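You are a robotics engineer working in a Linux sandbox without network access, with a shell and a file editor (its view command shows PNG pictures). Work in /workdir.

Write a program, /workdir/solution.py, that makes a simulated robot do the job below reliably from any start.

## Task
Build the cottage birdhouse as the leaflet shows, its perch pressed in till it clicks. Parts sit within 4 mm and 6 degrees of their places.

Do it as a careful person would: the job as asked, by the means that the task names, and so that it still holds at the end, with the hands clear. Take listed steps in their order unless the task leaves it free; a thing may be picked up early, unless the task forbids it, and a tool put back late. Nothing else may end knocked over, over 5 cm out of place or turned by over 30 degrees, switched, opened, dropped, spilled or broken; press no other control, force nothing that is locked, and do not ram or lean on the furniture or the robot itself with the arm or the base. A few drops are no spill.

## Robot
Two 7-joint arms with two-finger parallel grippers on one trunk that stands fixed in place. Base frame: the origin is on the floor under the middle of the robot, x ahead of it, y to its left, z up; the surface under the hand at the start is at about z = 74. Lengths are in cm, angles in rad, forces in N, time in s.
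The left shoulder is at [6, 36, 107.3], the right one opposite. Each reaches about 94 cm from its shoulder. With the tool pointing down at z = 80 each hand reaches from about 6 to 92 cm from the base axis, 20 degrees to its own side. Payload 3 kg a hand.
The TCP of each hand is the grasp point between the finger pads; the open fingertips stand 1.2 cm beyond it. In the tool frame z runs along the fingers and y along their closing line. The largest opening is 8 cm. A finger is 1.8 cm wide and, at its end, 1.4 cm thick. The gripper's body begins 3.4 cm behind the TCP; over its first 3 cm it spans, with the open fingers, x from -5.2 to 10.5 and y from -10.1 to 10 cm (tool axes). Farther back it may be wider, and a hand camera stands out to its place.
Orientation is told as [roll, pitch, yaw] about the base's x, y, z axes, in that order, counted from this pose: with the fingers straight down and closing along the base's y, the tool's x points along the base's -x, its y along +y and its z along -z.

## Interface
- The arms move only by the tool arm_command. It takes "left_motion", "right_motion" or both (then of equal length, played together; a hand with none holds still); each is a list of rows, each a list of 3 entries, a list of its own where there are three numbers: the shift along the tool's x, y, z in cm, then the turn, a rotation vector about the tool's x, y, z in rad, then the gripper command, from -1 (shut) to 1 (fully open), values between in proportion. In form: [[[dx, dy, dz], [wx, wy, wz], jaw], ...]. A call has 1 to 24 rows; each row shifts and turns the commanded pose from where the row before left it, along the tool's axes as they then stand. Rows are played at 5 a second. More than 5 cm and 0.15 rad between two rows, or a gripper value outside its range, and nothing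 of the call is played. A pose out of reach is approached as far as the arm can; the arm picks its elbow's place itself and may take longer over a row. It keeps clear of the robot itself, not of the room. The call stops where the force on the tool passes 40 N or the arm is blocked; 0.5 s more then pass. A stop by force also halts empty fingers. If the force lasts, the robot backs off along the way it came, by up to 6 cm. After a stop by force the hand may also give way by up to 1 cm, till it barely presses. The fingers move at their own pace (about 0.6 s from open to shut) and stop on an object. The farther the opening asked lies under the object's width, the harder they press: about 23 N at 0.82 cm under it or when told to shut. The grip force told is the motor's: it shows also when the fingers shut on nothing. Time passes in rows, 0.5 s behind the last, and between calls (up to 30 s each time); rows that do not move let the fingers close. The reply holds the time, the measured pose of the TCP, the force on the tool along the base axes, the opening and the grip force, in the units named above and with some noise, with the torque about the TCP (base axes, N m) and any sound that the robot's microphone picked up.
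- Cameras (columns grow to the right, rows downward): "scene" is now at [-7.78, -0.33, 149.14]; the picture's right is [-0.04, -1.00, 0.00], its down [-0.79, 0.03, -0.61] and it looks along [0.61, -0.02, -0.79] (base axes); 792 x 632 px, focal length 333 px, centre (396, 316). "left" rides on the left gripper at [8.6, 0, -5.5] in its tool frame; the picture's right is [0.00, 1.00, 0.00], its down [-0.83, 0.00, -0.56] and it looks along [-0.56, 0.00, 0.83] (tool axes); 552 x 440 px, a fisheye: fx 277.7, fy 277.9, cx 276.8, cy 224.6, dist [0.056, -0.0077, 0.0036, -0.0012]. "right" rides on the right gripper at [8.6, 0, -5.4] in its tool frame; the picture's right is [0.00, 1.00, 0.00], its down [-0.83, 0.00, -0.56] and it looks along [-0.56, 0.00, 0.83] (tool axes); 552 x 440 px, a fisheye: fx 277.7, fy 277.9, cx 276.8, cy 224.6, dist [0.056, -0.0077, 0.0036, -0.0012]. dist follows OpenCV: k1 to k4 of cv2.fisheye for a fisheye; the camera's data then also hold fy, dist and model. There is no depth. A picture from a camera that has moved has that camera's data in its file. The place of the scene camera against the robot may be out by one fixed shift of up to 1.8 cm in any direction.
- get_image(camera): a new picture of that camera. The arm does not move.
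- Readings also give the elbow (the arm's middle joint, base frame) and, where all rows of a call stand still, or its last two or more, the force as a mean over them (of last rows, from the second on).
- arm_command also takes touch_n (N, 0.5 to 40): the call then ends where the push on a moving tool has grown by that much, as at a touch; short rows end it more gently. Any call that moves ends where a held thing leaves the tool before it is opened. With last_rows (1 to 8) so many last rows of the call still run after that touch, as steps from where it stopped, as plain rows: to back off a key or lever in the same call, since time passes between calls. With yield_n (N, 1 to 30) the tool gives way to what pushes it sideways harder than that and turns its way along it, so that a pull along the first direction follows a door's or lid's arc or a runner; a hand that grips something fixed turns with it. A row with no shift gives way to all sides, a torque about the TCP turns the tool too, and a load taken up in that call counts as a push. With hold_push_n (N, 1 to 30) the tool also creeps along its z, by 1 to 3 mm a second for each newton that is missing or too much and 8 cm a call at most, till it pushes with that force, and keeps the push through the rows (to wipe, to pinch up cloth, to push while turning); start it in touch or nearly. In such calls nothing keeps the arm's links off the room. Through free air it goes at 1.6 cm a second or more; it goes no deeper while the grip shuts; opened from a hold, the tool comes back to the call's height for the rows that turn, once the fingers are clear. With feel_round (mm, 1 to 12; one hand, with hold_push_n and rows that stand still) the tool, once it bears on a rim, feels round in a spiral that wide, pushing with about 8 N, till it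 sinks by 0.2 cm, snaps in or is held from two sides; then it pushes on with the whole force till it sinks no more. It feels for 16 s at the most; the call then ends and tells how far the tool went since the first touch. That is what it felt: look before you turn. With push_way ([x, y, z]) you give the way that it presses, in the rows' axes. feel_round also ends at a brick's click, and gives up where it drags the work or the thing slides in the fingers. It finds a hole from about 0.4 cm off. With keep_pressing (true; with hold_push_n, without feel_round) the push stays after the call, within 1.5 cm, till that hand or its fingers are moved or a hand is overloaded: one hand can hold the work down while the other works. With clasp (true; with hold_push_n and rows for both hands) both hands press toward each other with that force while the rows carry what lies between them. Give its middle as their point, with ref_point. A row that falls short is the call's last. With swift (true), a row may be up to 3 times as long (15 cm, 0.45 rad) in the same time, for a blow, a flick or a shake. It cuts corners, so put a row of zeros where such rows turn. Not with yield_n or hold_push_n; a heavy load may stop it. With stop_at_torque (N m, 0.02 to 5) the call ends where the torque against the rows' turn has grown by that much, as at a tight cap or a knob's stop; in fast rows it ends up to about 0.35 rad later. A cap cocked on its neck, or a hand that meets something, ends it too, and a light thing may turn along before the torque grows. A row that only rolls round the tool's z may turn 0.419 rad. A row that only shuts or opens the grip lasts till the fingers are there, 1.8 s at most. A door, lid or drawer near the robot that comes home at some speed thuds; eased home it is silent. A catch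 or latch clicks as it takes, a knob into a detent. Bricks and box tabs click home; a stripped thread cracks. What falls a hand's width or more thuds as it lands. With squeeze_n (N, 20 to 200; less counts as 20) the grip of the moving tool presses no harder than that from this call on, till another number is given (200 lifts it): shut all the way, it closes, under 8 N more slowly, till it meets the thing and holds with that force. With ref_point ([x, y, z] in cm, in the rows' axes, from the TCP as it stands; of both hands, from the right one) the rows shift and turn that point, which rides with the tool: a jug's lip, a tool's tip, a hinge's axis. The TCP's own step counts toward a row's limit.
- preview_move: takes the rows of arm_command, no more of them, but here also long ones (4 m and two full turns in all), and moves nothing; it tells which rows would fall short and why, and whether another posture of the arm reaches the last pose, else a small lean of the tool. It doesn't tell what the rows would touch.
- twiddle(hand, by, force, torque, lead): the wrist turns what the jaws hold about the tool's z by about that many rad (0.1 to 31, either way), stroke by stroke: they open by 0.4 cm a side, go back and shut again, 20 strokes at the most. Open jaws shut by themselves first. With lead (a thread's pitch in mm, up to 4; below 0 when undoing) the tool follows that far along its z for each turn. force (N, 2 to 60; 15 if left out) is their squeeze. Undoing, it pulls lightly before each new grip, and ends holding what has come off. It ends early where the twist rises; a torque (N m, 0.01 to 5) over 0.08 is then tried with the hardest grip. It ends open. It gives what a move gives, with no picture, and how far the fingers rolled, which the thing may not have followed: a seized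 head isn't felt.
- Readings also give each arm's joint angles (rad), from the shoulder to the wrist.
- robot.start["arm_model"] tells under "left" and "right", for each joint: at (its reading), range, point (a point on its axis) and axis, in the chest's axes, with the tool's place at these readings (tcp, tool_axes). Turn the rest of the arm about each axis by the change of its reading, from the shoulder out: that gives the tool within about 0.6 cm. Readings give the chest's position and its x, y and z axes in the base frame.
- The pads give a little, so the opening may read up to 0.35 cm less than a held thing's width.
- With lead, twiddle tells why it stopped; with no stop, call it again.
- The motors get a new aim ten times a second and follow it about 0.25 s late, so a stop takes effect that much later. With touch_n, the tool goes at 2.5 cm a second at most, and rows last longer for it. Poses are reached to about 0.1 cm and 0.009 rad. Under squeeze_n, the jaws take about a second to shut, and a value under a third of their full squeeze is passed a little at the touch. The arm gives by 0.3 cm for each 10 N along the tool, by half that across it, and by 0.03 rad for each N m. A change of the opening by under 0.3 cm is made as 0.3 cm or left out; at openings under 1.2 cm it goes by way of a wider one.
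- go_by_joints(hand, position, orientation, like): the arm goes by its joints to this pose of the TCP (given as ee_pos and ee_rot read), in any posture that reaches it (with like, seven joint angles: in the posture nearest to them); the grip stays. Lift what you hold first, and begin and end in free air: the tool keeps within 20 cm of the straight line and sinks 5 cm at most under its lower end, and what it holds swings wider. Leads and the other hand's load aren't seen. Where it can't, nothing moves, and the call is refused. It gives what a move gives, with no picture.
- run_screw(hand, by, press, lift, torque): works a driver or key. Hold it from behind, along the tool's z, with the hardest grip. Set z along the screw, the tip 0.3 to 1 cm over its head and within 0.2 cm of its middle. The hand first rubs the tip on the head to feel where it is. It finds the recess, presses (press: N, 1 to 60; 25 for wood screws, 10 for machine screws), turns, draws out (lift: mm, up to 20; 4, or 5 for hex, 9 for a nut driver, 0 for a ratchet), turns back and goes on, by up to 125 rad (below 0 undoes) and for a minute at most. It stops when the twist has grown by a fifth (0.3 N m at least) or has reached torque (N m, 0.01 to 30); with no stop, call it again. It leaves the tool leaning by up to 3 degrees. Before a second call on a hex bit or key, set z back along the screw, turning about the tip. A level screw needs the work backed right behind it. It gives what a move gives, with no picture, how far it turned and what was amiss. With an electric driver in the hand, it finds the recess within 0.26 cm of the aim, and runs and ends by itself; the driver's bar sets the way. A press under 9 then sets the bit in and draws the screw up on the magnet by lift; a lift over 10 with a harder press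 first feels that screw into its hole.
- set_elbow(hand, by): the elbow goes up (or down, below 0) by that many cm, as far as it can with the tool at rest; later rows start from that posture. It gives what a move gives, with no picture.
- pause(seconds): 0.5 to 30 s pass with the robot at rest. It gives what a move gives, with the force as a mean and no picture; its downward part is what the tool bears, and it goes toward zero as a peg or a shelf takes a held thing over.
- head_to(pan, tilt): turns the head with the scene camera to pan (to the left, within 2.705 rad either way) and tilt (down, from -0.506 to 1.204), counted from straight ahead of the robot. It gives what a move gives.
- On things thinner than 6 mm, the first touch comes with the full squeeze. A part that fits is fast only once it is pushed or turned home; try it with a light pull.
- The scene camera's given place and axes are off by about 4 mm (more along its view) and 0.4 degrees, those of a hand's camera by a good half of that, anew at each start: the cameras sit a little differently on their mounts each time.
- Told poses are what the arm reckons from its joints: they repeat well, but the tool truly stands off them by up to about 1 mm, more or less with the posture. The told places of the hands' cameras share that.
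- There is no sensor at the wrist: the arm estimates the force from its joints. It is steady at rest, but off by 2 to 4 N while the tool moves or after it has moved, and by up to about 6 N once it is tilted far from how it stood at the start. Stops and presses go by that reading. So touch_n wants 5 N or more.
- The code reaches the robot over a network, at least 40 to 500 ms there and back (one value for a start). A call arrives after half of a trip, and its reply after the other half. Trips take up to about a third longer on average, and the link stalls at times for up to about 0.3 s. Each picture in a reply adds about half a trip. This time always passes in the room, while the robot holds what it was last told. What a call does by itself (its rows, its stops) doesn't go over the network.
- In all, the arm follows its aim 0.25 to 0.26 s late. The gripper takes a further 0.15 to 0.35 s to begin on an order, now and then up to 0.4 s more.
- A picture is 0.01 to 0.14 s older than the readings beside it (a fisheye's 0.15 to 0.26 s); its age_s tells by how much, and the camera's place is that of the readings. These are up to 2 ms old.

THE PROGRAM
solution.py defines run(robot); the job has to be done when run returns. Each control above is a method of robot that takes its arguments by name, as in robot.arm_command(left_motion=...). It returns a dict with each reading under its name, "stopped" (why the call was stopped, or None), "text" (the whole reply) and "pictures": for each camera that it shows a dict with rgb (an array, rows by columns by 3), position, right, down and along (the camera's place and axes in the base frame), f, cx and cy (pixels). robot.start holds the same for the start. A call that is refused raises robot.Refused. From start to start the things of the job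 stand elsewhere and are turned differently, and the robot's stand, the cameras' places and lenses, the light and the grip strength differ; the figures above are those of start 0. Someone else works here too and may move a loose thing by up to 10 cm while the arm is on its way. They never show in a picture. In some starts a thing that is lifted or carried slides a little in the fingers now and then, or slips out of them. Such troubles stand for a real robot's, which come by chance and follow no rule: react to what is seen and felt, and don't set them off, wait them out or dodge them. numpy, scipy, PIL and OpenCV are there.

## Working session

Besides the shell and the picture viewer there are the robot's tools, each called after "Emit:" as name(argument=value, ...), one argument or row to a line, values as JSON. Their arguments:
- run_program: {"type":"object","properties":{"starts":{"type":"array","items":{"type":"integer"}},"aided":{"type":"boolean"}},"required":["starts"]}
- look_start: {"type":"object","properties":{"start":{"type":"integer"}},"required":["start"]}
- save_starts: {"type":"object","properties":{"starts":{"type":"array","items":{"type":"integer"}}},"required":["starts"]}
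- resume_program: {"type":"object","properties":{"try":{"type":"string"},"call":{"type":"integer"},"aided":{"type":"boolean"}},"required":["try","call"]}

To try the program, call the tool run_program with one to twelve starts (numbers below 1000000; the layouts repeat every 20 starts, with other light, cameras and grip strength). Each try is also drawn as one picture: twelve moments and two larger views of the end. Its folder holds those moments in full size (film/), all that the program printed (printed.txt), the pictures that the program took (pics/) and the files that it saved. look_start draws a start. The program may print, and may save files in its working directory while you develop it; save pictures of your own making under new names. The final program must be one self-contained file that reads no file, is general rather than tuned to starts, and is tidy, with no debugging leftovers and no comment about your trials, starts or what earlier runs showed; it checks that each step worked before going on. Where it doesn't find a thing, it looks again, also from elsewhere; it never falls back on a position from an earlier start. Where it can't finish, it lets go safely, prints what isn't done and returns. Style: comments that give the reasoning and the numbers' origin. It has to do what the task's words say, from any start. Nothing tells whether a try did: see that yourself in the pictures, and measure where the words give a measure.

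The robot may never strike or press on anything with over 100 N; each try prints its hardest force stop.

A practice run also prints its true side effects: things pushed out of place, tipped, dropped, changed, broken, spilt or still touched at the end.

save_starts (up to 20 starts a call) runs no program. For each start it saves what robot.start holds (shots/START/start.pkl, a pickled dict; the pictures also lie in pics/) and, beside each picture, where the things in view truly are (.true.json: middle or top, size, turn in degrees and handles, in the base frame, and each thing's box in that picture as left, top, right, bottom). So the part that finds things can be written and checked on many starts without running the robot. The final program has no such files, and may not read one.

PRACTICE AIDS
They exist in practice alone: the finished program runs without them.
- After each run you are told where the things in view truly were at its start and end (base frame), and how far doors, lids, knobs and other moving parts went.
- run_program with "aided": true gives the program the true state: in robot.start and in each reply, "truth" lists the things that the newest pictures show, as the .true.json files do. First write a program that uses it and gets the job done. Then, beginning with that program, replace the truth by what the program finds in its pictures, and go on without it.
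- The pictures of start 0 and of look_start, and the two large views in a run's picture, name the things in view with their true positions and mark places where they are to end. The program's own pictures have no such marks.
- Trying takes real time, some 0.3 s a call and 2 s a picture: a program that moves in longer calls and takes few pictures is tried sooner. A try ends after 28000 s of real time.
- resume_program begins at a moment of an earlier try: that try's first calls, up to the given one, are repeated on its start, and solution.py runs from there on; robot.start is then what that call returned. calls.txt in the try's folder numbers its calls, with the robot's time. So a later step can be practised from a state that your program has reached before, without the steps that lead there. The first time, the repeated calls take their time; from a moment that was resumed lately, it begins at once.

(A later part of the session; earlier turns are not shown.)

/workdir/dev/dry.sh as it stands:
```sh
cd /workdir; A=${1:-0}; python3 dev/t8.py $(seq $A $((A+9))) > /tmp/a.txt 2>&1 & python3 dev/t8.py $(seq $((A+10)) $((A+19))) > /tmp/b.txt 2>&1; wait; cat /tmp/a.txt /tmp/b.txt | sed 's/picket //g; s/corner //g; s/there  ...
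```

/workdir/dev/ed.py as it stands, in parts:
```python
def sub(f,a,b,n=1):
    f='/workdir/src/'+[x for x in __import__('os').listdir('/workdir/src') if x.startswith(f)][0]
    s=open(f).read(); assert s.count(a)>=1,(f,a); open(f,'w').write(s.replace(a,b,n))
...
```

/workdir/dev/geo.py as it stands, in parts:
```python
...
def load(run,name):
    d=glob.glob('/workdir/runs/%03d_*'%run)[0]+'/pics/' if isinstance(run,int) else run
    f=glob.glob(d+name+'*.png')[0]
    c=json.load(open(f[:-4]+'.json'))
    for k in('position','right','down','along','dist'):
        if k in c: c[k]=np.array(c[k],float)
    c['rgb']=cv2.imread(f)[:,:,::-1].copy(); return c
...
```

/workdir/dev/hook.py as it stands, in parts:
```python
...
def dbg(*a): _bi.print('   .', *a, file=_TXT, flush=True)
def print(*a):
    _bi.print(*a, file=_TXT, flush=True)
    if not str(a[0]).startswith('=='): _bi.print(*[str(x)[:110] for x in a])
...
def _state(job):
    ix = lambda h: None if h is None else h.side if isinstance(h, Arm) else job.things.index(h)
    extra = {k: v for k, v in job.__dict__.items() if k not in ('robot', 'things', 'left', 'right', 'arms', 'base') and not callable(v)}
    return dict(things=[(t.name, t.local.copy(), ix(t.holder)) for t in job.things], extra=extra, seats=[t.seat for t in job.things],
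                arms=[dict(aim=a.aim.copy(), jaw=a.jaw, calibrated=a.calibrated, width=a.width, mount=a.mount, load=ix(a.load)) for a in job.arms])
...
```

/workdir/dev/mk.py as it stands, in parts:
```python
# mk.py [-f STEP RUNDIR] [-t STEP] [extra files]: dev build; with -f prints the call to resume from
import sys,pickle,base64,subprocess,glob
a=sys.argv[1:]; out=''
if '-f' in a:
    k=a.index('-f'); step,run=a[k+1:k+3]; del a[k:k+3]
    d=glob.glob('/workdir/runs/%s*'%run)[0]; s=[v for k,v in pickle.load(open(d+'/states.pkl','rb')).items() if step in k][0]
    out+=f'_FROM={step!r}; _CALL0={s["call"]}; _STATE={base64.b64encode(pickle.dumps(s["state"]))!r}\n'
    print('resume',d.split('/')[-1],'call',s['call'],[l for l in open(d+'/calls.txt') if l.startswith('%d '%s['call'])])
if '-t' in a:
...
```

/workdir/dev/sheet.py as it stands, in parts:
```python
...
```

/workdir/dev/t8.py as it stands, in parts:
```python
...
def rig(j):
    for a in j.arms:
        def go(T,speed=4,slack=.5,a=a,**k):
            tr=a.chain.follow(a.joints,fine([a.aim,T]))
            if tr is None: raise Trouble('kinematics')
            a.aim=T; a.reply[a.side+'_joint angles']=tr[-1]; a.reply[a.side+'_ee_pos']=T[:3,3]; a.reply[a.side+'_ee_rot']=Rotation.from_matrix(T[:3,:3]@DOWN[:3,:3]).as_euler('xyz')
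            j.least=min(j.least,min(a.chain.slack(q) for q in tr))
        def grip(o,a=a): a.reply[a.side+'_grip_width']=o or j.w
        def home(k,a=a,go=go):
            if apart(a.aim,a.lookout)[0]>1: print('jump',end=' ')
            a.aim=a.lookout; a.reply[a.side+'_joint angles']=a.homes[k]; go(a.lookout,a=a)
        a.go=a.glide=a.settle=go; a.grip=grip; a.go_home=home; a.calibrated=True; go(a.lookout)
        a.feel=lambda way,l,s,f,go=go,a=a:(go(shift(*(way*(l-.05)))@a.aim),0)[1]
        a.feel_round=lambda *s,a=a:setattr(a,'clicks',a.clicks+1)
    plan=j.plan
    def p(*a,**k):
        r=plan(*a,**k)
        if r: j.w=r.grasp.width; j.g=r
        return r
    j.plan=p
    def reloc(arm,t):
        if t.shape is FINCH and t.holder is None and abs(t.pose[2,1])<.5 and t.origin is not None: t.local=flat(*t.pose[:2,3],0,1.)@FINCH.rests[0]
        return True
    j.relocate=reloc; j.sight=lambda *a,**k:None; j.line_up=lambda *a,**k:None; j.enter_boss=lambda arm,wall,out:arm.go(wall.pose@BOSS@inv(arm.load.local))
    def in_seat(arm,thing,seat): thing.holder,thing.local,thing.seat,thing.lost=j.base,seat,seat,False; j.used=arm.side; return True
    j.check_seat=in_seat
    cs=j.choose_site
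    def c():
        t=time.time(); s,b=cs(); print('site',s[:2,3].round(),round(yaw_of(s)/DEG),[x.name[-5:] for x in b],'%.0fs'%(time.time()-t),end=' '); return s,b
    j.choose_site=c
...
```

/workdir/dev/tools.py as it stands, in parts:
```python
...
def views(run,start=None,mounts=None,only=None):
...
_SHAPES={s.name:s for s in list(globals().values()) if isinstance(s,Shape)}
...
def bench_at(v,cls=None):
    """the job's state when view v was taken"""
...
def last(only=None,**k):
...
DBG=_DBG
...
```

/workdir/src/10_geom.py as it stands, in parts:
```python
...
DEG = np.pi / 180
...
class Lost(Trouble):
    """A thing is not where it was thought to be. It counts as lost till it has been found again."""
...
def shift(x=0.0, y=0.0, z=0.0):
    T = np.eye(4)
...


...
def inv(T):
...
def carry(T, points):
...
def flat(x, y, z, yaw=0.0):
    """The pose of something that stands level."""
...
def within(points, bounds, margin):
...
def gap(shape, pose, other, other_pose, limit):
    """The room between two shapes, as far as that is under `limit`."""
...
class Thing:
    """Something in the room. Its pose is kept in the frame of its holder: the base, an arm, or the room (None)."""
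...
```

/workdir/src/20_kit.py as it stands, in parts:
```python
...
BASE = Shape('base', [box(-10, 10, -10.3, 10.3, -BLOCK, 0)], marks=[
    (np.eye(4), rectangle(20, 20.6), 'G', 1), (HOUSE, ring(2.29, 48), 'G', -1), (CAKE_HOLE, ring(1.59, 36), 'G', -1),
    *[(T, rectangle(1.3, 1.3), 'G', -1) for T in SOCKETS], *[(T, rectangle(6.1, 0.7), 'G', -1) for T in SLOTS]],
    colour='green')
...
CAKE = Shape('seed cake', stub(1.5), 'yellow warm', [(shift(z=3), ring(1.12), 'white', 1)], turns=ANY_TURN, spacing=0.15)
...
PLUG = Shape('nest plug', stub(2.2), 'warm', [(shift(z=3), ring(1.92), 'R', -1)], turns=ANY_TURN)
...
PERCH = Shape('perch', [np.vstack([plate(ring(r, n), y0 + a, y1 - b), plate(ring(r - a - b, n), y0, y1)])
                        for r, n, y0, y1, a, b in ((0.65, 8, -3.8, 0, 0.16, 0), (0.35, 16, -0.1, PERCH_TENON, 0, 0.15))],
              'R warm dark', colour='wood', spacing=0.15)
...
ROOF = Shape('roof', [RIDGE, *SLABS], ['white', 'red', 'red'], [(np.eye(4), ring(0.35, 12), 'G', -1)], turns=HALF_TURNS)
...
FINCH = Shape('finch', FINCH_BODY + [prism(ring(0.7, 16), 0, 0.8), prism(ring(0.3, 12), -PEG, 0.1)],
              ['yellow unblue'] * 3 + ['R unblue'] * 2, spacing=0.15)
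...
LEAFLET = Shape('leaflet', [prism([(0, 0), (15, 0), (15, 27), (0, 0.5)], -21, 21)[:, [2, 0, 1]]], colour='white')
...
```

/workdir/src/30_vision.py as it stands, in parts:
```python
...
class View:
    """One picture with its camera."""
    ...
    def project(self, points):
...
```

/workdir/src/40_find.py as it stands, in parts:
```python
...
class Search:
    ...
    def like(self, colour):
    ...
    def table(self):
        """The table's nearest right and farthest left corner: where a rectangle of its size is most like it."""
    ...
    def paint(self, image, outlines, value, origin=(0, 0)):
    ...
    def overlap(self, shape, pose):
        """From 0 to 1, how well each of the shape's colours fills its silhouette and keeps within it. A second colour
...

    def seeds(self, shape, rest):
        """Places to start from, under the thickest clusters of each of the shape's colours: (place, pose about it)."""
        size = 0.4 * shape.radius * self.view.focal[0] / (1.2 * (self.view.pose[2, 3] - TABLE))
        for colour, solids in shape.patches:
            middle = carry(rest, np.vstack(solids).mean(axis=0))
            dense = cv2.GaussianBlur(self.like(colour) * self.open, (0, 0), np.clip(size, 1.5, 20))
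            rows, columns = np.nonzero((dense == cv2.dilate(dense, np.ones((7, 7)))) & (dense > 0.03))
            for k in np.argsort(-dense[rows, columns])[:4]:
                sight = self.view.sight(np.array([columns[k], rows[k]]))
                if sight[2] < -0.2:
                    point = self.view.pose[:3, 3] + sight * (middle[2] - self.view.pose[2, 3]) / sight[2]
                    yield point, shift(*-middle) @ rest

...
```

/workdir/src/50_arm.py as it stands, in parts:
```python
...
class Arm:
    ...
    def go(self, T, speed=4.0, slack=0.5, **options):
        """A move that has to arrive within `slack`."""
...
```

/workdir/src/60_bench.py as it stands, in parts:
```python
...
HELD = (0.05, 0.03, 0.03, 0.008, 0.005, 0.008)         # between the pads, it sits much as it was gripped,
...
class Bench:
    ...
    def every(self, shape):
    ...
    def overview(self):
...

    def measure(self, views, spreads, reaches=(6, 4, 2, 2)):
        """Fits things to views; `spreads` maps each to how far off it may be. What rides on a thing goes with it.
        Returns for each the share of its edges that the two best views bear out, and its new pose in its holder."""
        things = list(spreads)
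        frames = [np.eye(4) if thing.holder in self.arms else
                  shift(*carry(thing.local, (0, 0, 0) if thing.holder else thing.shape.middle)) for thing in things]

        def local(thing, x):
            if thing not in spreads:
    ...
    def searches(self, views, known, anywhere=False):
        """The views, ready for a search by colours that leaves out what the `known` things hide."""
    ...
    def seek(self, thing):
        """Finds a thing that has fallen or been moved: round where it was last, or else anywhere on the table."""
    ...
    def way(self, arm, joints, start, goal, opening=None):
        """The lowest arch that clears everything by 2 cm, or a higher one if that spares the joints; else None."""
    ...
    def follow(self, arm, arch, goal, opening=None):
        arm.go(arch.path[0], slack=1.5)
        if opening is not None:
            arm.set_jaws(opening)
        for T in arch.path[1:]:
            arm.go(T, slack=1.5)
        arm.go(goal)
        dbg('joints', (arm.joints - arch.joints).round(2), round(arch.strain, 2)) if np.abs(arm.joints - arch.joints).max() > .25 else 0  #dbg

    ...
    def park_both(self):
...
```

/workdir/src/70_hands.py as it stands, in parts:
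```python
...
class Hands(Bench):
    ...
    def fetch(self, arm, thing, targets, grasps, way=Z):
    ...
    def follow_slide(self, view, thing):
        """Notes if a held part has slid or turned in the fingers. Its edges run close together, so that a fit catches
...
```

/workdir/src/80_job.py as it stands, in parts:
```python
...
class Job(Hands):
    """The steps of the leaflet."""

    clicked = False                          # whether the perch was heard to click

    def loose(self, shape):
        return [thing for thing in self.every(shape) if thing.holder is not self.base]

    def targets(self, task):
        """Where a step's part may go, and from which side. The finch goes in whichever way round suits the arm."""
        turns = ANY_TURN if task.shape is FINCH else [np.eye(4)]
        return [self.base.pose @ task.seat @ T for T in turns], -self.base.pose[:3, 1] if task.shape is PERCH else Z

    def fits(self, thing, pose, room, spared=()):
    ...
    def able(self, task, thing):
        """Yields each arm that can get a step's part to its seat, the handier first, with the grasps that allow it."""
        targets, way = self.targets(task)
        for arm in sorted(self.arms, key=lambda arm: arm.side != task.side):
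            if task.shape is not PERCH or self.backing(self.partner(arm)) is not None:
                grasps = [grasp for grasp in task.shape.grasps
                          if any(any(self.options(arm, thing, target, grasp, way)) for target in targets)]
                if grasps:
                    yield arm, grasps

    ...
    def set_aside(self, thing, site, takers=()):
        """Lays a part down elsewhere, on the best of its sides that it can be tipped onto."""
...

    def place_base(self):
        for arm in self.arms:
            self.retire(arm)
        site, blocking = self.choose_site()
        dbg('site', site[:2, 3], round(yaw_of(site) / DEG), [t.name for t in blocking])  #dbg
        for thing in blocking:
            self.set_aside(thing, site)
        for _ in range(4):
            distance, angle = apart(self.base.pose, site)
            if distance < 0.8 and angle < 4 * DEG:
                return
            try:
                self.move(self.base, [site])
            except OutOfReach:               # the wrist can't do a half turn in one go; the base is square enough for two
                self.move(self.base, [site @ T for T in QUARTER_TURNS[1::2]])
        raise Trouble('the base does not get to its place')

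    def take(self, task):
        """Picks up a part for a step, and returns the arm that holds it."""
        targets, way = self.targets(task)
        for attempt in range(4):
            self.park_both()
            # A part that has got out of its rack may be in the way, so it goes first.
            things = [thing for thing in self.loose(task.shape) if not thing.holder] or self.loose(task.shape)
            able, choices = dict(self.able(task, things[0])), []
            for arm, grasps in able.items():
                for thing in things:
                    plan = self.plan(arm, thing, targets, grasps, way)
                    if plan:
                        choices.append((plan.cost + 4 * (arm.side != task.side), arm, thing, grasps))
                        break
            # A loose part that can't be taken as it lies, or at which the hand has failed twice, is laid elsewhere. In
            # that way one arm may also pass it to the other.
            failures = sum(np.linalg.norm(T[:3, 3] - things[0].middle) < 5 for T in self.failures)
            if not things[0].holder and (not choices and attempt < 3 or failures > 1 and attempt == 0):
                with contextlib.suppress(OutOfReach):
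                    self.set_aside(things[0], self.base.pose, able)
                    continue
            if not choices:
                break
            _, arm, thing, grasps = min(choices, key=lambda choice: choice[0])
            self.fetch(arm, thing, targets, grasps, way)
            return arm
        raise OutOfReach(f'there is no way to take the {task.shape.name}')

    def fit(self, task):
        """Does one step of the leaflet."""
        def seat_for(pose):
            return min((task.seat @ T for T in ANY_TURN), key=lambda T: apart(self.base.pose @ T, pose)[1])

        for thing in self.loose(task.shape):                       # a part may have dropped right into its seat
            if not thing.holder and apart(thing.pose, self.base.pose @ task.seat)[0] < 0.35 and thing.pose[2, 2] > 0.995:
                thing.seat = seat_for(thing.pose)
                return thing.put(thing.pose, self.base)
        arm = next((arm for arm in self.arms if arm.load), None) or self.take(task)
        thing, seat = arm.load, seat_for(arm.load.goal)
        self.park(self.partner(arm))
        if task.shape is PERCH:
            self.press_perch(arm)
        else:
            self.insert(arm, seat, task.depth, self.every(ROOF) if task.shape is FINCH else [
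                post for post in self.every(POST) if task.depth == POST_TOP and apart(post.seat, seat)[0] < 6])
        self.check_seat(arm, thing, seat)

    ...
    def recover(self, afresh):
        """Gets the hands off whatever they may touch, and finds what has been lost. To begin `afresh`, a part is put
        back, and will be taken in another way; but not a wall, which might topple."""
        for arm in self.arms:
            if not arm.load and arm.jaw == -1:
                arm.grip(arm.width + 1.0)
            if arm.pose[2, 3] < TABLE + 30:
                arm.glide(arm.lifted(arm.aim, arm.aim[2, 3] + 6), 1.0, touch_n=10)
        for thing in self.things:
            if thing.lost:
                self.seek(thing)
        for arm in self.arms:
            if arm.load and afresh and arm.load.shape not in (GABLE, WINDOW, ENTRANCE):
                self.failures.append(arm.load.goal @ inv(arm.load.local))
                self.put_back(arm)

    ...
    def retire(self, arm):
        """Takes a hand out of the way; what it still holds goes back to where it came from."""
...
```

```bash
cd /workdir; grep -n "picket fence 2" -A60 runs/041_start214/log.txt | cut -c1-170 | grep -v "stopped in row" | head -90
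```

```text
226:== picket fence 2 call 499 clock 1056.4 1129.4 cpu 89
227-   . plan picket fence right 11.2 4 [ 59.807 -39.696  79.238] 180 0
228-   . fit 75 | rack of the fences 0.68 0.18 -0.08 -0.02 r 0 0 0
229-   . fit 75 | rack of the fences 0.27 0.15 0.01 -0.00 r 0 0 1
230-   . fit 75 | rack of the fences 0.68 0.01 -0.08 -0.02 r 0 0 -1
231-   . fit 75 | rack of the fences 0.25 -0.03 0.00 0.00 r 0 0 1
232-   . fit 75 | rack of the fences 0.82 -0.05 0.07 -0.06 r 0 0 0 | picket fence 0.89 0.06 -0.02 -0.01 r 33 2 0
233-   . locate 75 picket fence 0.89 0.85 [2.05 1.17 2.04 1.15] True
234-   . width picket fence 5.96 [0.5 1.9 0.3] 31.7
235-   . fit 76 | picket fence 0.62 -0.13 0.02 -0.02 r 0 -4 0 | base 0.93 0.00 0.00 -0.02 r 0 0 0
236-   . fit 77 | picket fence 0.59 -0.13 0.02 -0.01 r 0 -4 -3 | base 0.77 -0.01 -0.01 -0.00 r 0 0 0
237-   . line_up [-0.133 -0.053  0.035] [-0.001  0.003  0.003]
239-   . left 1.26 [-0.7  1.4  1. ]
240-   . fit 78 | picket fence 0.65 -0.12 0.03 -0.01 r 0 -4 -3 | base 0.73 0.00 0.00 -0.00 r 0 0 0
241-   . line_up [ 0.034 -0.028 -0.004] [-0.001  0.003  0.004]
243-   . left 1.31 [-0.6  0.4  0.8]
244-   . fit 79 | picket fence 0.64 -0.12 0.02 -0.01 r 0 -3 -3 | base 0.72 -0.00 -0.00 -0.00 r 0 0 0
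245-   . line_up [0.067 0.012 0.026] [-0.001  0.003  0.005]
247-   . left 1.38 [-0.4 -1.1  2. ]
248-   . fit 80 | picket fence 0.63 -0.13 0.03 -0.02 r 0 -4 -1 | base 0.69 -0.00 -0.00 -0.00 r 0 0 0
249-   . line_up [-0.203 -0.013 -0.023] [-0.003  0.004  0.003]
250-   . fit 81 | picket fence 0.66 -0.12 0.03 -0.01 r 0 -3 -4 | base 0.70 0.00 0.00 -0.00 r 0 0 0
251-   . line_up [-0.001  0.    -0.014] [-0.001  0.003  0.004]
253-   . left 1.26 [-1.  -1.   0.9]
254-   . fit 82 | picket fence 0.53 -0.15 0.02 -0.02 r 2 -5 -2 | base 0.69 -0.00 0.00 -0.01 r 0 0 0
255-   . line_up [0.158 0.159 0.003] [0.001 0.004 0.006]
256-   . fit 83 | picket fence 0.56 -0.15 0.01 -0.02 r 2 -5 -3 | base 0.73 0.00 0.00 -0.00 r 0 0 0
257-   . line_up [-0.031  0.018 -0.002] [0.    0.004 0.007]
259-   . left 1.33 [0.  1.2 0.2]
260-   . fit 84 | picket fence 0.61 -0.14 0.02 -0.02 r 0 -4 -2 | base 0.79 -0.00 -0.01 0.00 r 0 0 0
261-   . line_up [-0.055 -0.207 -0.015] [-0.002  0.003 -0.002]
262-   . fit 85 | picket fence 0.66 -0.13 0.03 -0.02 r 2 -4 -3 | base 0.72 0.01 0.01 -0.00 r 0 0 0
263-   . line_up [ 0.02  -0.021 -0.022] [0.    0.003 0.005]
265-   . left 1.29 [-1.2 -0.1  2.4]
266-   . fit 86 | picket fence 0.62 -0.14 0.02 -0.01 r 1 -4 -3 | base 0.78 -0.00 -0.00 -0.00 r 0 0 0
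267-   . line_up [0.144 0.165 0.005] [-0.     0.003  0.   ]
268-   . fit 87 | picket fence 0.48 -0.09 0.03 -0.01 r -2 -1 -2 | base 0.80 0.00 0.00 -0.00 r 0 0 0
269-   . line_up [0.04  0.004 0.011] [-0.005 -0.     0.002]
271-   . left 1.36 [ 0.1 -0.8  0.7]
272-   . fit 88 | picket fence 0.60 -0.14 0.02 -0.02 r 1 -4 -2 | base 0.72 0.00 0.00 -0.00 r 0 0 0
273-   . line_up [-0.081 -0.15  -0.009] [-0.001  0.003  0.006]
274-   . fit 89 | picket fence 0.61 -0.14 0.02 -0.02 r 0 -4 -2 | base 0.83 -0.00 -0.00 -0.00 r 0 0 0
275-   . line_up [ 0.024 -0.097 -0.005] [-0.002  0.004 -0.002]
277-   . left 1.36 [-0.9 -0.7  0.5]
278-   . fit 90 | picket fence 0.65 -0.13 0.03 -0.01 r 1 -4 -2 | base 0.70 0.00 0.00 -0.00 r 0 0 0
279-   . line_up [-0.189  0.243  0.034] [-0.     0.004  0.001]
280-   . fit 91 | picket fence 0.56 -0.14 0.02 -0.02 r 0 -4 -4 | base 0.76 -0.00 -0.00 -0.00 r 0 0 0
281-   . line_up [ 0.03   0.028 -0.055] [-0.001  0.003 -0.002]
283-   . left 1.21 [-0.8 -1.2  2. ]
284-   . fit 92 | picket fence 0.63 -0.14 0.01 -0.01 r 1 -4 -3 | base 0.76 -0.00 -0.00 -0.00 r 0 0 0
285-   . line_up [-0.045 -0.214  0.022] [-0.     0.003 -0.004]
286-   . fit 93 | picket fence 0.64 -0.13 0.01 -0.01 r 1 -4 -3 | base 0.79 0.01 0.00 -0.00 r 0 0 0
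--
374:picket fence 2: the picket fence does not go in
375:== picket fence 2 call 704 clock 1133.1 1501.2 cpu 153
376-   . fit 122 | picket fence 0.61 -0.14 0.01 -0.02 r 3 -3 -1 | base 0.82 -0.00 -0.00 -0.02 r 0 0 0
377-   . fit 123 | picket fence 0.64 -0.13 0.02 -0.02 r 2 -3 -4 | base 0.71 -0.01 -0.01 0.00 r 0 0 0
378-   . line_up [-0.026 -0.003 -0.016] [ 0.003 -0.005  0.001]
380-   . left -0.09 [-0.9 -2.1  1.2]
381-   . rel [ 0.041  0.008 -0.064]
382-   . fit 124 | base 0.84 0.05 0.03 -0.07 r -2 -2 0
383-   . fit 124 | base 0.86 0.09 -0.00 -0.01 r 0 0 -2 | window wall 0.00 0.00 0.00 0.00 r 0 0 0 | window wall 0.35 0.01 -0.00 0.00 r 0 0 0 | entrance wall 0.60 -0.00 0.0
384-   . locate 124 picket fence 0.84 0.74 [0.95] True
385-== roof call 718 clock 1133.1 1526.6 cpu 158
386-   . plan roof right 1.1 0 [ 78.013 -50.772  83.4  ] -25 0
387-   . locate 125 roof 0.78 0.97 [2.72 2.72] True
388-   . width roof 1.81 [0.  1.2 0.6] 31.5
389-   . fit 126 | roof 0.84 0.06 0.02 0.02 r -6 -4 -4 | base 1.00 0.00 -0.00 -0.01 r 0 0 0
390-   . fit 127 | roof 0.84 0.06 0.02 0.02 r -6 -4 -4 | base 1.00 0.00 0.00 -0.01 r 0 0 0
391-   . line_up [0.013 0.055 0.017] [0.    0.    0.001]
393-   . left -0.06 [-1.6  1.6  0.4]
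394-   . rel [-0.105  0.042 -0.027]
395-   . fit 128 | base 1.00 -0.00 -0.03 0.01 r -2 3 0
396-   . fit 128 | base 1.00 -0.02 -0.00 -0.01 r 0 0 0 | roof 0.79 0.00 0.04 -0.00 r 1 -1 0 | window wall 0.00 0.00 0.00 0.00 r 0 0 0 | window wall 0.00 0.00 0.00 0.00 r 
397-   . locate 128 roof 0.79 0.93 [1.02] True
398-== finch call 747 clock 1531.5 1593.3 cpu 163
399-   . plan finch right 4.5 0 [ 69.208 -23.201  75.985] 26 180
400-   . locate 129 finch 0.44 0.82 [1.54 1.48 1.33 1.62 1.97 1.8  1.57 2.08] False
401-   . seek finch [130, 131, 132, 133] 0.88 0.95 (array([ 71.1, -24.1,  74.9]), array([-0.,  1.,  0.]), True)
402-finch: there is no way to take the finch
403-== finch call 774 clock 1597.4 1659.0 cpu 176
404-   . plan finch right 1.4 0 [ 70.854 -23.072  75.339] 101 0
405-   . locate 134 finch 0.76 0.95 [2.67 1.77 1.79 2.07 2.67 1.77 1.78 2.07] True
406-   . width finch 4.66 [-2.1  0.5 -0.9] 30.9
407-   . locate 135 finch 0.73 0.93 [2.6  1.79 1.75 2.09 2.6  1.79 1.77 2.08] True
408-   . plan finch right 5.7 0 [ 67.189 -29.819  75.598] 0 150
409-   . locate 136 finch 0.86 0.96 [2.78 1.84 1.84 2.06 2.78 1.84 1.84 2.06] True
410-   . width finch 4.72 [-0.1  1.  -2.6] 31.8
411-   . fit 137 | base 0.00 0.09 0.07 -0.04 r 1 0 -5
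412-   . fit 137 | base 0.00 0.11 1.05 -0.04 r 0 -1 -6
```

```bash
cd /workdir; cat > /tmp/f1.py <<'E'
exec(open('/workdir/dev/tools.py').read())
vs=views(41,214)
for n in (72,73,75,76,77,78,79,80,85,90,100,110,120,121,122,123,124):
    v=vs[n]; b=bench_at(v); tr=v.log['truth']; tr=tr['things'] if isinstance(tr,dict) else tr
    ld=v.arm.load
    base=[t for t in tr if 'base' in t['name']]
    out=[]
    for t in tr:
        if 'fence' in t['name'] and t['centre'][2]>78:
            c=np.array(t['centre']); out.append((carry(inv(v.tool),c).round(2),t['yaw'],t.get('tilt'),carry(inv(flat(*base[0]['centre'],base[0]['yaw']*DEG)),c).round(2) if base else None))
    print(n,out, None if ld is None else (carry(ld.local,(0,0,2.85)).round(2), carry(ld.seat,(0,0,2.85)).round(2)))
ims=[]
for n in (73,77,79,123):
    v=vs[n]; b=bench_at(v)
    if v.arm.load:
        b.follow_slide(v,v.arm.load); print(n,np.round(DBG['slide'][0],2))
        b.measure([v],{v.arm.load:HELD},(4,3,2,2)); ims.append(last(k=420,pad=15))
h=max(i.shape[0] for i in ims)
cv2.imwrite('view/a.png',np.hstack([np.pad(i,((0,h-i.shape[0]),(0,4),(0,0))) for i in ims]))
E
python3 /tmp/f1.py
```

```text
72 [(array([0.57, 0.02, 1.68]), 90.0, 0, array([ 6.04, -8.1 ,  7.3 ]))] (array([0.67, 0.  , 1.83]), array([0.67, 0.  , 1.83]))
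73 [(array([ 0.55, -0.03,  1.76]), 89.0, 0, array([ 6.04, -8.2 ,  4.4 ]))] (array([0.57, 0.02, 1.8 ]), array([0.67, 0.  , 1.83]))
75 [] None
76 [(array([0.38, 0.01, 1.82]), 89.0, 0, array([-6.06, -8.01,  7.2 ]))] (array([ 0.67, -0.  ,  1.83]), array([ 0.67, -0.  ,  1.83]))
77 [(array([0.43, 0.01, 1.77]), 89.0, 0, array([-5.96, -8.21,  4.4 ]))] (array([0.53, 0.02, 1.82]), array([ 0.67, -0.  ,  1.83]))
78 [(array([0.41, 0.02, 1.82]), 89.0, 0, array([-5.96, -8.31,  4.4 ]))] (array([0.53, 0.01, 1.83]), array([ 0.67, -0.  ,  1.83]))
79 [(array([ 0.49, -0.02,  1.86]), 89.0, 0, array([-5.86, -8.3 ,  4.3 ]))] (array([0.54, 0.02, 1.83]), array([ 0.67, -0.  ,  1.83]))
80 [(array([ 0.44, -0.02,  1.82]), 89.0, 0, array([-5.86, -8.2 ,  4.4 ]))] (array([0.54, 0.02, 1.83]), array([ 0.67, -0.  ,  1.83]))
85 [(array([0.43, 0.04, 1.82]), 89.0, 0, array([-5.86, -8.3 ,  4.4 ]))] (array([0.52, 0.02, 1.82]), array([ 0.67, -0.  ,  1.83]))
90 [(array([0.42, 0.04, 1.77]), 89.0, 0, array([-5.76, -8.2 ,  4.4 ]))] (array([0.52, 0.02, 1.82]), array([ 0.67, -0.  ,  1.83]))
100 [(array([ 0.44, -0.03,  1.8 ]), 89.0, 1, array([-5.96, -8.11,  4.4 ]))] (array([0.53, 0.01, 1.82]), array([ 0.67, -0.  ,  1.83]))
110 [(array([0.47, 0.01, 1.84]), 89.0, 1, array([-5.75, -8.4 ,  4.3 ]))] (array([0.52, 0.02, 1.82]), array([ 0.67, -0.  ,  1.83]))
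120 [(array([0.45, 0.02, 1.82]), 89.0, 1, array([-5.96, -8.01,  4.4 ]))] (array([0.51, 0.  , 1.81]), array([ 0.67, -0.  ,  1.83]))
121 [(array([ 0.43, -0.04,  1.81]), 89.0, 1, array([-5.85, -8.6 ,  4.4 ]))] (array([0.51, 0.02, 1.81]), array([ 0.67, -0.  ,  1.83]))
122 [(array([0.43, 0.05, 1.72]), 89.0, 1, array([-5.96, -8.31,  7.2 ]))] (array([0.52, 0.01, 1.82]), array([ 0.67, -0.  ,  1.83]))
123 [(array([ 0.45, -0.04,  1.81]), 89.0, 1, array([-5.86, -8.3 ,  4.4 ]))] (array([0.52, 0.01, 1.82]), array([ 0.67, -0.  ,  1.83]))
124 [] NoneTraceback (most recent call last):
  File "/tmp/f1.py", line 16, in <module>
    b.follow_slide(v,v.arm.load); print(n,np.round(DBG['slide'][0],2))
    ~~~~~~~~~~~~~~^^^^^^^^^^^^^^
  File "/workdir/src/70_hands.py", line 156, in follow_slide
    down, pads = unit(-view.tool[2, :3] * (1, 0, 1)), fingers(round(view.arm.opening - 0.6, 1))
                                                                    ^^^^^^^^^^^^^^^^
AttributeError: 'FakeArm' object has no attribute 'opening'
```

```bash
cd /workdir; cat > /tmp/st.py <<'E'
import glob,re,collections,sys
S=collections.defaultdict(list)
for d in sorted(sum([glob.glob('/workdir/runs/%s*'%p) for p in sys.argv[1:]],[])):
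    try: L=open(d+'/log.txt').read().split('\n')
    except: continue
    cur=None; c=collections.Counter(); seen=[]
    for l in L:
        m=re.match(r'== (.*) call',l)
        if m: cur=m.group(1); seen.append(cur)
        if l.startswith('   . left') or l.startswith('   . perch'): c[cur]+=1
    for k in c: S[k].append(c[k])
for k,v in S.items(): print(k,v)
E
python3 /tmp/st.py 033 034 041
```

```text
seed cake [1, 1, 1, 1, 1, 1, 1, 1, 1, 1, 1, 1, 1, 1, 1, 1, 1, 1, 1, 1, 1, 1, 1, 1, 1, 1, 1, 1, 1]
nest plug [1, 1, 1, 1, 1, 1, 1, 1, 1, 1, 1, 1, 1, 1, 1, 1, 1, 1, 1, 1, 1, 3, 1, 1, 1, 1, 1, 1, 1]
corner post 1 [1, 1, 1, 1, 1, 1, 1, 1, 1, 1, 1, 1, 1, 3, 1, 1, 1, 1, 1, 1, 1, 1, 1, 1, 1, 1, 1, 1, 1]
corner post 2 [1, 1, 1, 1, 4, 1, 1, 1, 1, 1, 1, 1, 1, 1, 1, 1, 1, 1, 1, 1, 1, 1, 1, 1, 1, 1, 1, 1, 1]
corner post 3 [1, 1, 1, 1, 11, 1, 1, 1, 1, 1, 1, 1, 1, 3, 1, 1, 1, 1, 1, 1, 1, 1, 1, 4, 1, 1, 1, 1]
corner post 4 [1, 1, 1, 1, 1, 1, 1, 1, 1, 1, 1, 12, 1, 1, 3, 2, 1, 1, 1, 1, 2, 1, 1, 1, 1, 1, 1, 4]
gable wall [1, 1, 1, 1, 1, 1, 1, 1, 1, 1, 1, 1, 1, 1, 1, 1, 1, 1, 1, 1, 1, 1, 1, 1, 1, 1, 1, 1]
window wall 1 [1, 1, 1, 1, 1, 1, 1, 1, 1, 1, 1, 1, 1, 1, 1, 1, 1, 1, 1, 1, 1, 1, 1, 1, 1, 1, 1, 1]
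window wall 2 [1, 1, 1, 1, 1, 1, 1, 1, 1, 1, 1, 1, 1, 1, 1, 1, 1, 1, 1, 1, 1, 1, 1, 1, 1, 1, 1, 1]
entrance wall [1, 1, 1, 2, 1, 1, 1, 1, 1, 1, 1, 1, 1, 1, 1, 5, 1, 1, 1, 1, 1, 1, 1, 1, 1, 1, 1, 1]
perch [1, 1, 1, 1, 1, 1, 1, 1, 1, 1, 1, 1, 1, 1, 1, 1, 1, 1, 1, 1, 1, 1, 3, 1, 1, 1, 1, 1]
picket fence 1 [1, 4, 2, 1, 1, 1, 1, 1, 1, 1, 1, 1, 1, 1, 1, 1, 2, 1, 1, 6, 1, 1, 1, 1, 1, 1, 1]
picket fence 2 [1, 1, 1, 6, 1, 4, 1, 1, 2, 1, 1, 1, 1, 1, 1, 1, 1, 1, 1, 4, 1, 1, 1, 25, 1, 1, 1]
roof [1, 1, 1, 1, 1, 1, 1, 1, 1, 1, 1, 1, 1, 1, 1, 1, 1, 1, 1, 1, 1, 1, 1, 1, 1, 1, 1]
finch [1, 1, 1, 1, 4, 1, 1, 1, 1, 1, 1, 11, 1, 1, 1, 2, 2, 7, 1, 1, 1, 1, 1, 1, 1, 1, 1]
```

```bash
cd /workdir; cat > /tmp/w1.py <<'E'
exec(open('/workdir/dev/tools.py').read())
rng=np.random.default_rng(0)
def vacancy(s,shape,pose,k):
    inside=np.zeros_like(s.open)
    s.paint(inside,[s.view.project(carry(pose,x.corners)) for x in shape.solids],1)
    inside=cv2.erode(inside,np.ones((k,k),np.uint8))
    return (inside*s.open*s.like('table')).sum()/(inside.sum()+10)
R=collections.defaultdict(list)
for d in sorted(glob.glob('runs/03[034]*')+glob.glob('runs/041*')):
    try: st=pickle.load(open(d+'/states.pkl','rb'))['base']['state']
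    except Exception: continue
    fs=sorted(glob.glob(d+'/pics/*scene.png'))
    if len(fs)<3: continue
    v=View(load(d+'/pics/',os.path.basename(fs[2])[:-4])); v.pose=shift(*st['extra']['head_shift'])@v.pose
    b=Job.__new__(Job); b.things=[Thing(_SHAPES[n],T) for n,T,_ in st['things']]
    for t,(_,_,h) in zip(b.things,st['things']): t.holder=None if h is None else b.things[h]
    b.table=st['extra']['table']
    for t in b.things:
        if t.holder is None and t.shape in (ROOF,BASE,CAKE,PLUG,FINCH,PERCH):
            s=b.searches([v],[o for o in b.things if o is not t and o.holder is not t])[0]
            row=[vacancy(s,t.shape,t.pose,3),s.overlap(t.shape,t.pose)]
            for _ in range(50):
                a=rng.uniform(0,6.3); T=shift(5*np.cos(a),5*np.sin(a))@t.pose
                if all(gap(t.shape,T,o.shape,o.pose,1)>=1 for o in b.things if o is not t) and within(carry(T,t.shape.corners)[:,:2],b.table,0): break
            row+=[vacancy(s,t.shape,T,3),s.overlap(t.shape,T)]
            R[t.name].append(row)
for k,r in R.items():
    r=np.array(r); print(k,len(r))
    for j,n in enumerate(['vac there','ovl there','vac moved','ovl moved']): print('   ',n,np.percentile(r[:,j],[0,5,25,50,75,95,100]).round(2))
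E
python3 /tmp/w1.py
```

```text
base 42
    vac there [0. 0. 0. 0. 0. 0. 0.]
    ovl there [0.94 0.95 0.96 0.96 0.97 0.97 0.98]
    vac moved [0.15 0.18 0.21 0.24 0.26 0.28 0.29]
    ovl moved [0.67 0.68 0.7  0.73 0.74 0.78 0.81]
roof 42
    vac there [0.   0.   0.   0.   0.   0.02 0.02]
    ovl there [0.88 0.9  0.93 0.94 0.95 0.96 0.96]
    vac moved [0.09 0.18 0.21 0.26 0.31 0.36 0.39]
    ovl moved [0.   0.   0.   0.39 0.56 0.69 0.72]
seed cake 42
    vac there [0.   0.   0.   0.   0.   0.   0.01]
    ovl there [0.64 0.67 0.81 0.85 0.88 0.9  0.9 ]
    vac moved [0.55 0.75 0.85 0.91 0.93 0.95 0.96]
    ovl moved [0. 0. 0. 0. 0. 0. 0.]
finch 42
    vac there [0.   0.   0.   0.01 0.03 0.05 0.08]
    ovl there [0.61 0.75 0.8  0.83 0.86 0.93 0.94]
    vac moved [0.78 0.85 0.89 0.91 0.92 0.94 0.95]
    ovl moved [0.   0.   0.   0.   0.   0.02 0.06]
nest plug 42
    vac there [0.41 0.41 0.44 0.46 0.49 0.55 0.6 ]
    ovl there [0.62 0.63 0.66 0.68 0.71 0.74 0.75]
    vac moved [0.69 0.76 0.93 0.95 0.96 0.97 0.98]
    ovl moved [0.   0.   0.   0.   0.   0.02 0.1 ]
perch 42
    vac there [0.01 0.05 0.07 0.12 0.23 0.42 0.58]
    ovl there [0.25 0.4  0.51 0.63 0.76 0.81 0.83]
    vac moved [0.64 0.72 0.79 0.82 0.85 0.87 0.89]
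    ovl moved [0.   0.   0.   0.   0.   0.   0.02]
```

```bash
cd /workdir; cat dev/ed.py; cat > /tmp/e1.py <<'E'
exec(open('/workdir/dev/ed.py').read())
sub('40','''    def seeds(self, shape, rest):''','''    def vacated(self, shape, pose):
        """Does bare table show where a thing should lie? A shift of 5 cm bares 0.15 to 0.35 of a large silhouette. A
        small one is bared whole, but may blur into the table as it is, so its own colours have to be gone, too."""
        inside = np.zeros_like(self.open)
        self.paint(inside, [self.view.project(carry(pose, solid.corners)) for solid in shape.solids], 1)
        inside = cv2.erode(inside, np.ones((3, 3), np.uint8))
        bare = (inside * self.open * self.like('table')).sum() / (inside.sum() + 10)
        return bare > 0.1 if shape in (BASE, ROOF) else bare > 0.5 and self.overlap(shape, pose) < 0.15

    def seeds(self, shape, rest):''')
sub('60','''    def measure(self, views, spreads''','''    def watch(self):
        """Looks whether someone else has moved a loose thing, which might then be in the hands' way."""
        racks = [thing for thing in self.things if thing.shape.stock]
        search, = self.searches([self.overview()], racks)
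        for thing in self.things:
            if not (thing.holder or thing.sought or thing in racks or thing.shape is LEAFLET):
                if search.vacated(thing.shape, thing.pose):
                    raise Lost(thing, 'has been moved')

    def measure(self, views, spreads''')
sub('60','''        arm.go(goal)
        dbg('joints\'''','''        arm.go(goal, touch_n=12)             # something may have been put under the hand since it last looked
        dbg('joints\'''')
sub('80','''    clicked = False                          # whether the perch was heard to click
''','''    clicked = False                          # whether the perch was heard to click
    taken = None                             # the part that was last picked up for its seat, and not just to be moved
''')
sub('80','''    def place_base(self):
        for arm in self.arms:
            self.retire(arm)
        site,''','''    def stand_back(self):
        """Empties the hands and takes them out of the way, for a look at the whole table."""
        for arm in self.arms:
            self.retire(arm)
        self.watch()

    def place_base(self):
        self.stand_back()
        site,''')
sub('80','''            self.set_aside(thing, site)
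        for _ in range(4):''','''            self.set_aside(thing, site)
            self.stand_back()
        for _ in range(4):''')
sub('80','''        targets, way = self.targets(task)
        for attempt in range(4):
            self.park_both()
''','''        targets, way = self.targets(task)
        self.taken = None
        for attempt in range(4):
            self.stand_back()
''')
sub('80','''            _, arm, thing, grasps = min(choices, key=lambda choice: choice[0])
            self.fetch(arm, thing, targets, grasps, way)''','''            _, arm, self.taken, grasps = min(choices, key=lambda choice: choice[0])
            self.fetch(arm, self.taken, targets, grasps, way)''')
sub('80','''if arm.load), None) or self.take(task)''','''if arm.load and arm.load is self.taken), None) or self.take(task)''')
sub('80','''        for thing in self.things:
            if thing.lost:
                self.seek(thing)
''','''        with contextlib.suppress(Lost):
            self.watch()
        for thing in self.things:
            if thing.lost:
                self.seek(thing)
''')
E
python3 /tmp/e1.py; grep -n "taken" src/*.py dev/hook.py
```

```text
def sub(f,a,b,n=1):
    f='/workdir/src/'+[x for x in __import__('os').listdir('/workdir/src') if x.startswith(f)][0]
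    s=open(f).read(); assert s.count(a)>=1,(f,a); open(f,'w').write(s.replace(a,b,n))
def cut(f,a,z,b):
    """replace from the start of a up to (not including) z"""
    f='/workdir/src/'+[x for x in __import__('os').listdir('/workdir/src') if x.startswith(f)][0]
    s=open(f).read(); i=s.index(a); j=len(s) if z is None else s.index(z,i); open(f,'w').write(s[:i]+b+s[j:])
src/70_hands.py:160:        # One picture tells depth poorly, so by chance alone a freer fit finds more of the edges. That is taken off.
src/80_job.py:26:    taken = None                             # the part that was last picked up for its seat, and not just to be moved
src/80_job.py:200:        self.taken = None
src/80_job.py:212:            # A loose part that can't be taken as it lies, or at which the hand has failed twice, is laid elsewhere. In
src/80_job.py:221:            _, arm, self.taken, grasps = min(choices, key=lambda choice: choice[0])
src/80_job.py:222:            self.fetch(arm, self.taken, targets, grasps, way)
src/80_job.py:235:        arm = next((arm for arm in self.arms if arm.load and arm.load is self.taken), None) or self.take(task)
src/80_job.py:335:        back, and will be taken in another way; but not a wall, which might topple."""
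```

```bash
cd /workdir; sed -i "s/'arms', 'base') and not callable/'arms', 'base', 'taken') and not callable/" dev/hook.py; sed -i "s/    j.relocate=reloc; /    j.watch=lambda:None; j.relocate=reloc; /" dev/t8.py; python3 dev/mk.py; cat > /tmp/w2.py <<'E'
exec(open('/workdir/dev/tools.py').read())
for d in sorted(glob.glob('runs/034*')+glob.glob('runs/041*')):
    try: st=pickle.load(open(d+'/states.pkl','rb'))['base']['state']
    except Exception: continue
    fs=sorted(glob.glob(d+'/pics/*scene.png'))
    v=View(load(d+'/pics/',os.path.basename(fs[2])[:-4])); v.pose=shift(*st['extra']['head_shift'])@v.pose
    b=Job.__new__(Job); b.things=[Thing(_SHAPES[n],T) for n,T,_ in st['things']]
    for t,(_,_,h) in zip(b.things,st['things']): t.holder=None if h is None else b.things[h]
    b.table=st['extra']['table']; b.overview=lambda:v
    t0=time.time(); b.watch(); out=[round(time.time()-t0,2)]
    for sh in (ROOF,BASE,FINCH,PERCH,CAKE,PLUG):
        t=b.every(sh)[0]; T=t.local; t.local=shift(-4,3)@T
        try: b.watch(); out.append('-')
        except Lost as e: out.append(str(e)[4:9])
        t.local=T
    print(d,out)
E
python3 /tmp/w2.py; bash dev/dry.sh
```

```text
built
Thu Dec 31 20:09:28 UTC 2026
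runs/034_start243 [0.07, 'roof ', 'base ', 'finch', 'perch', 'seed ', 'nest ']
runs/034_start244 [0.06, 'roof ', 'base ', 'finch', 'perch', 'seed ', '-']
runs/034_start245 [0.06, 'roof ', 'base ', 'finch', 'perch', 'seed ', 'nest ']
runs/034_start246 [0.07, 'roof ', 'base ', '-', 'perch', 'seed ', 'nest ']
runs/034_start247 [0.07, 'roof ', 'base ', 'finch', 'perch', 'seed ', 'nest ']
runs/034_start248 [0.06, 'roof ', 'base ', 'finch', 'perch', 'seed ', 'nest ']
runs/034_start249 [0.06, '-', 'base ', 'finch', 'perch', 'seed ', 'nest ']
runs/034_start250 [0.06, 'roof ', 'base ', '-', 'perch', 'seed ', 'nest ']
runs/034_start251 [0.07, 'roof ', 'base ', 'finch', 'perch', 'seed ', 'nest ']
runs/034_start252 [0.07, 'roof ', 'base ', 'finch', 'perch', 'seed ', '-']
runs/034_start256 [0.07, 'roof ', 'base ', 'finch', 'perch', 'seed ', 'nest ']
runs/034_start260 [0.12, 'roof ', 'base ', 'finch', 'perch', 'seed ', 'nest ']
runs/041_start203 [0.07, 'roof ', 'base ', 'finch', 'perch', 'seed ', 'nest ']
runs/041_start214 [0.06, '-', 'base ', 'finch', 'perch', 'seed ', 'nest ']
runs/041_start317 [0.07, '-', 'base ', 'finch', 'perch', 'seed ', 'nest ']
runs/041_start327 [0.06, 'roof ', 'base ', 'finch', 'perch', 'seed ', 'nest ']
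runs/041_start337 [0.07, '-', 'base ', 'finch', 'perch', 'seed ', 'nest ']
runs/041_start343 [0.07, 'roof ', 'base ', 'finch', 'perch', 'seed ', 'nest ']
0: [55. -1.] -90 ['finch'] 7s [window 1: right] [fence 1: left] 
1: [55. -3.] -90 [] 13s [perch: left] 
2: [53. -3.] -90 [] 5s [window 1: right] [perch: left] 
3: [55. -7.] -90 ['finch'] 7s [finch: left] 
4: [53. -1.] -90 ['perch'] 4s 
5: [53. -1.] -90 [] 9s 
6: [53. -1.] -90 ['perch'] 6s 
7: [55. -1.] -90 ['finch', 'perch'] 5s [finch: left] 
8: [53. -1.] -90 ['finch'] 7s [perch: left] 
9: [57. -3.] -90 [] 8s 
10: [53. -1.] -90 [] 5s 
11: [53. -5.] -90 [] 5s 
12: [53.  3.] -90 ['finch'] 14s 
13: [53. -3.] -90 ['finch', 'perch'] 6s 
14: [53. -5.] -90 ['perch'] 11s 
15: [53. -1.] -90 ['finch', 'perch'] 5s jump [finch: left] 
16: [53. -1.] -90 [] 13s detour 
17: [ 53. -13.] -90 ['perch'] 13s 
18: [53. -1.] -90 ['perch'] 19s (finch slack -0.06) 
19: [53. -1.] -90 [] 6s [perch: left] 
```

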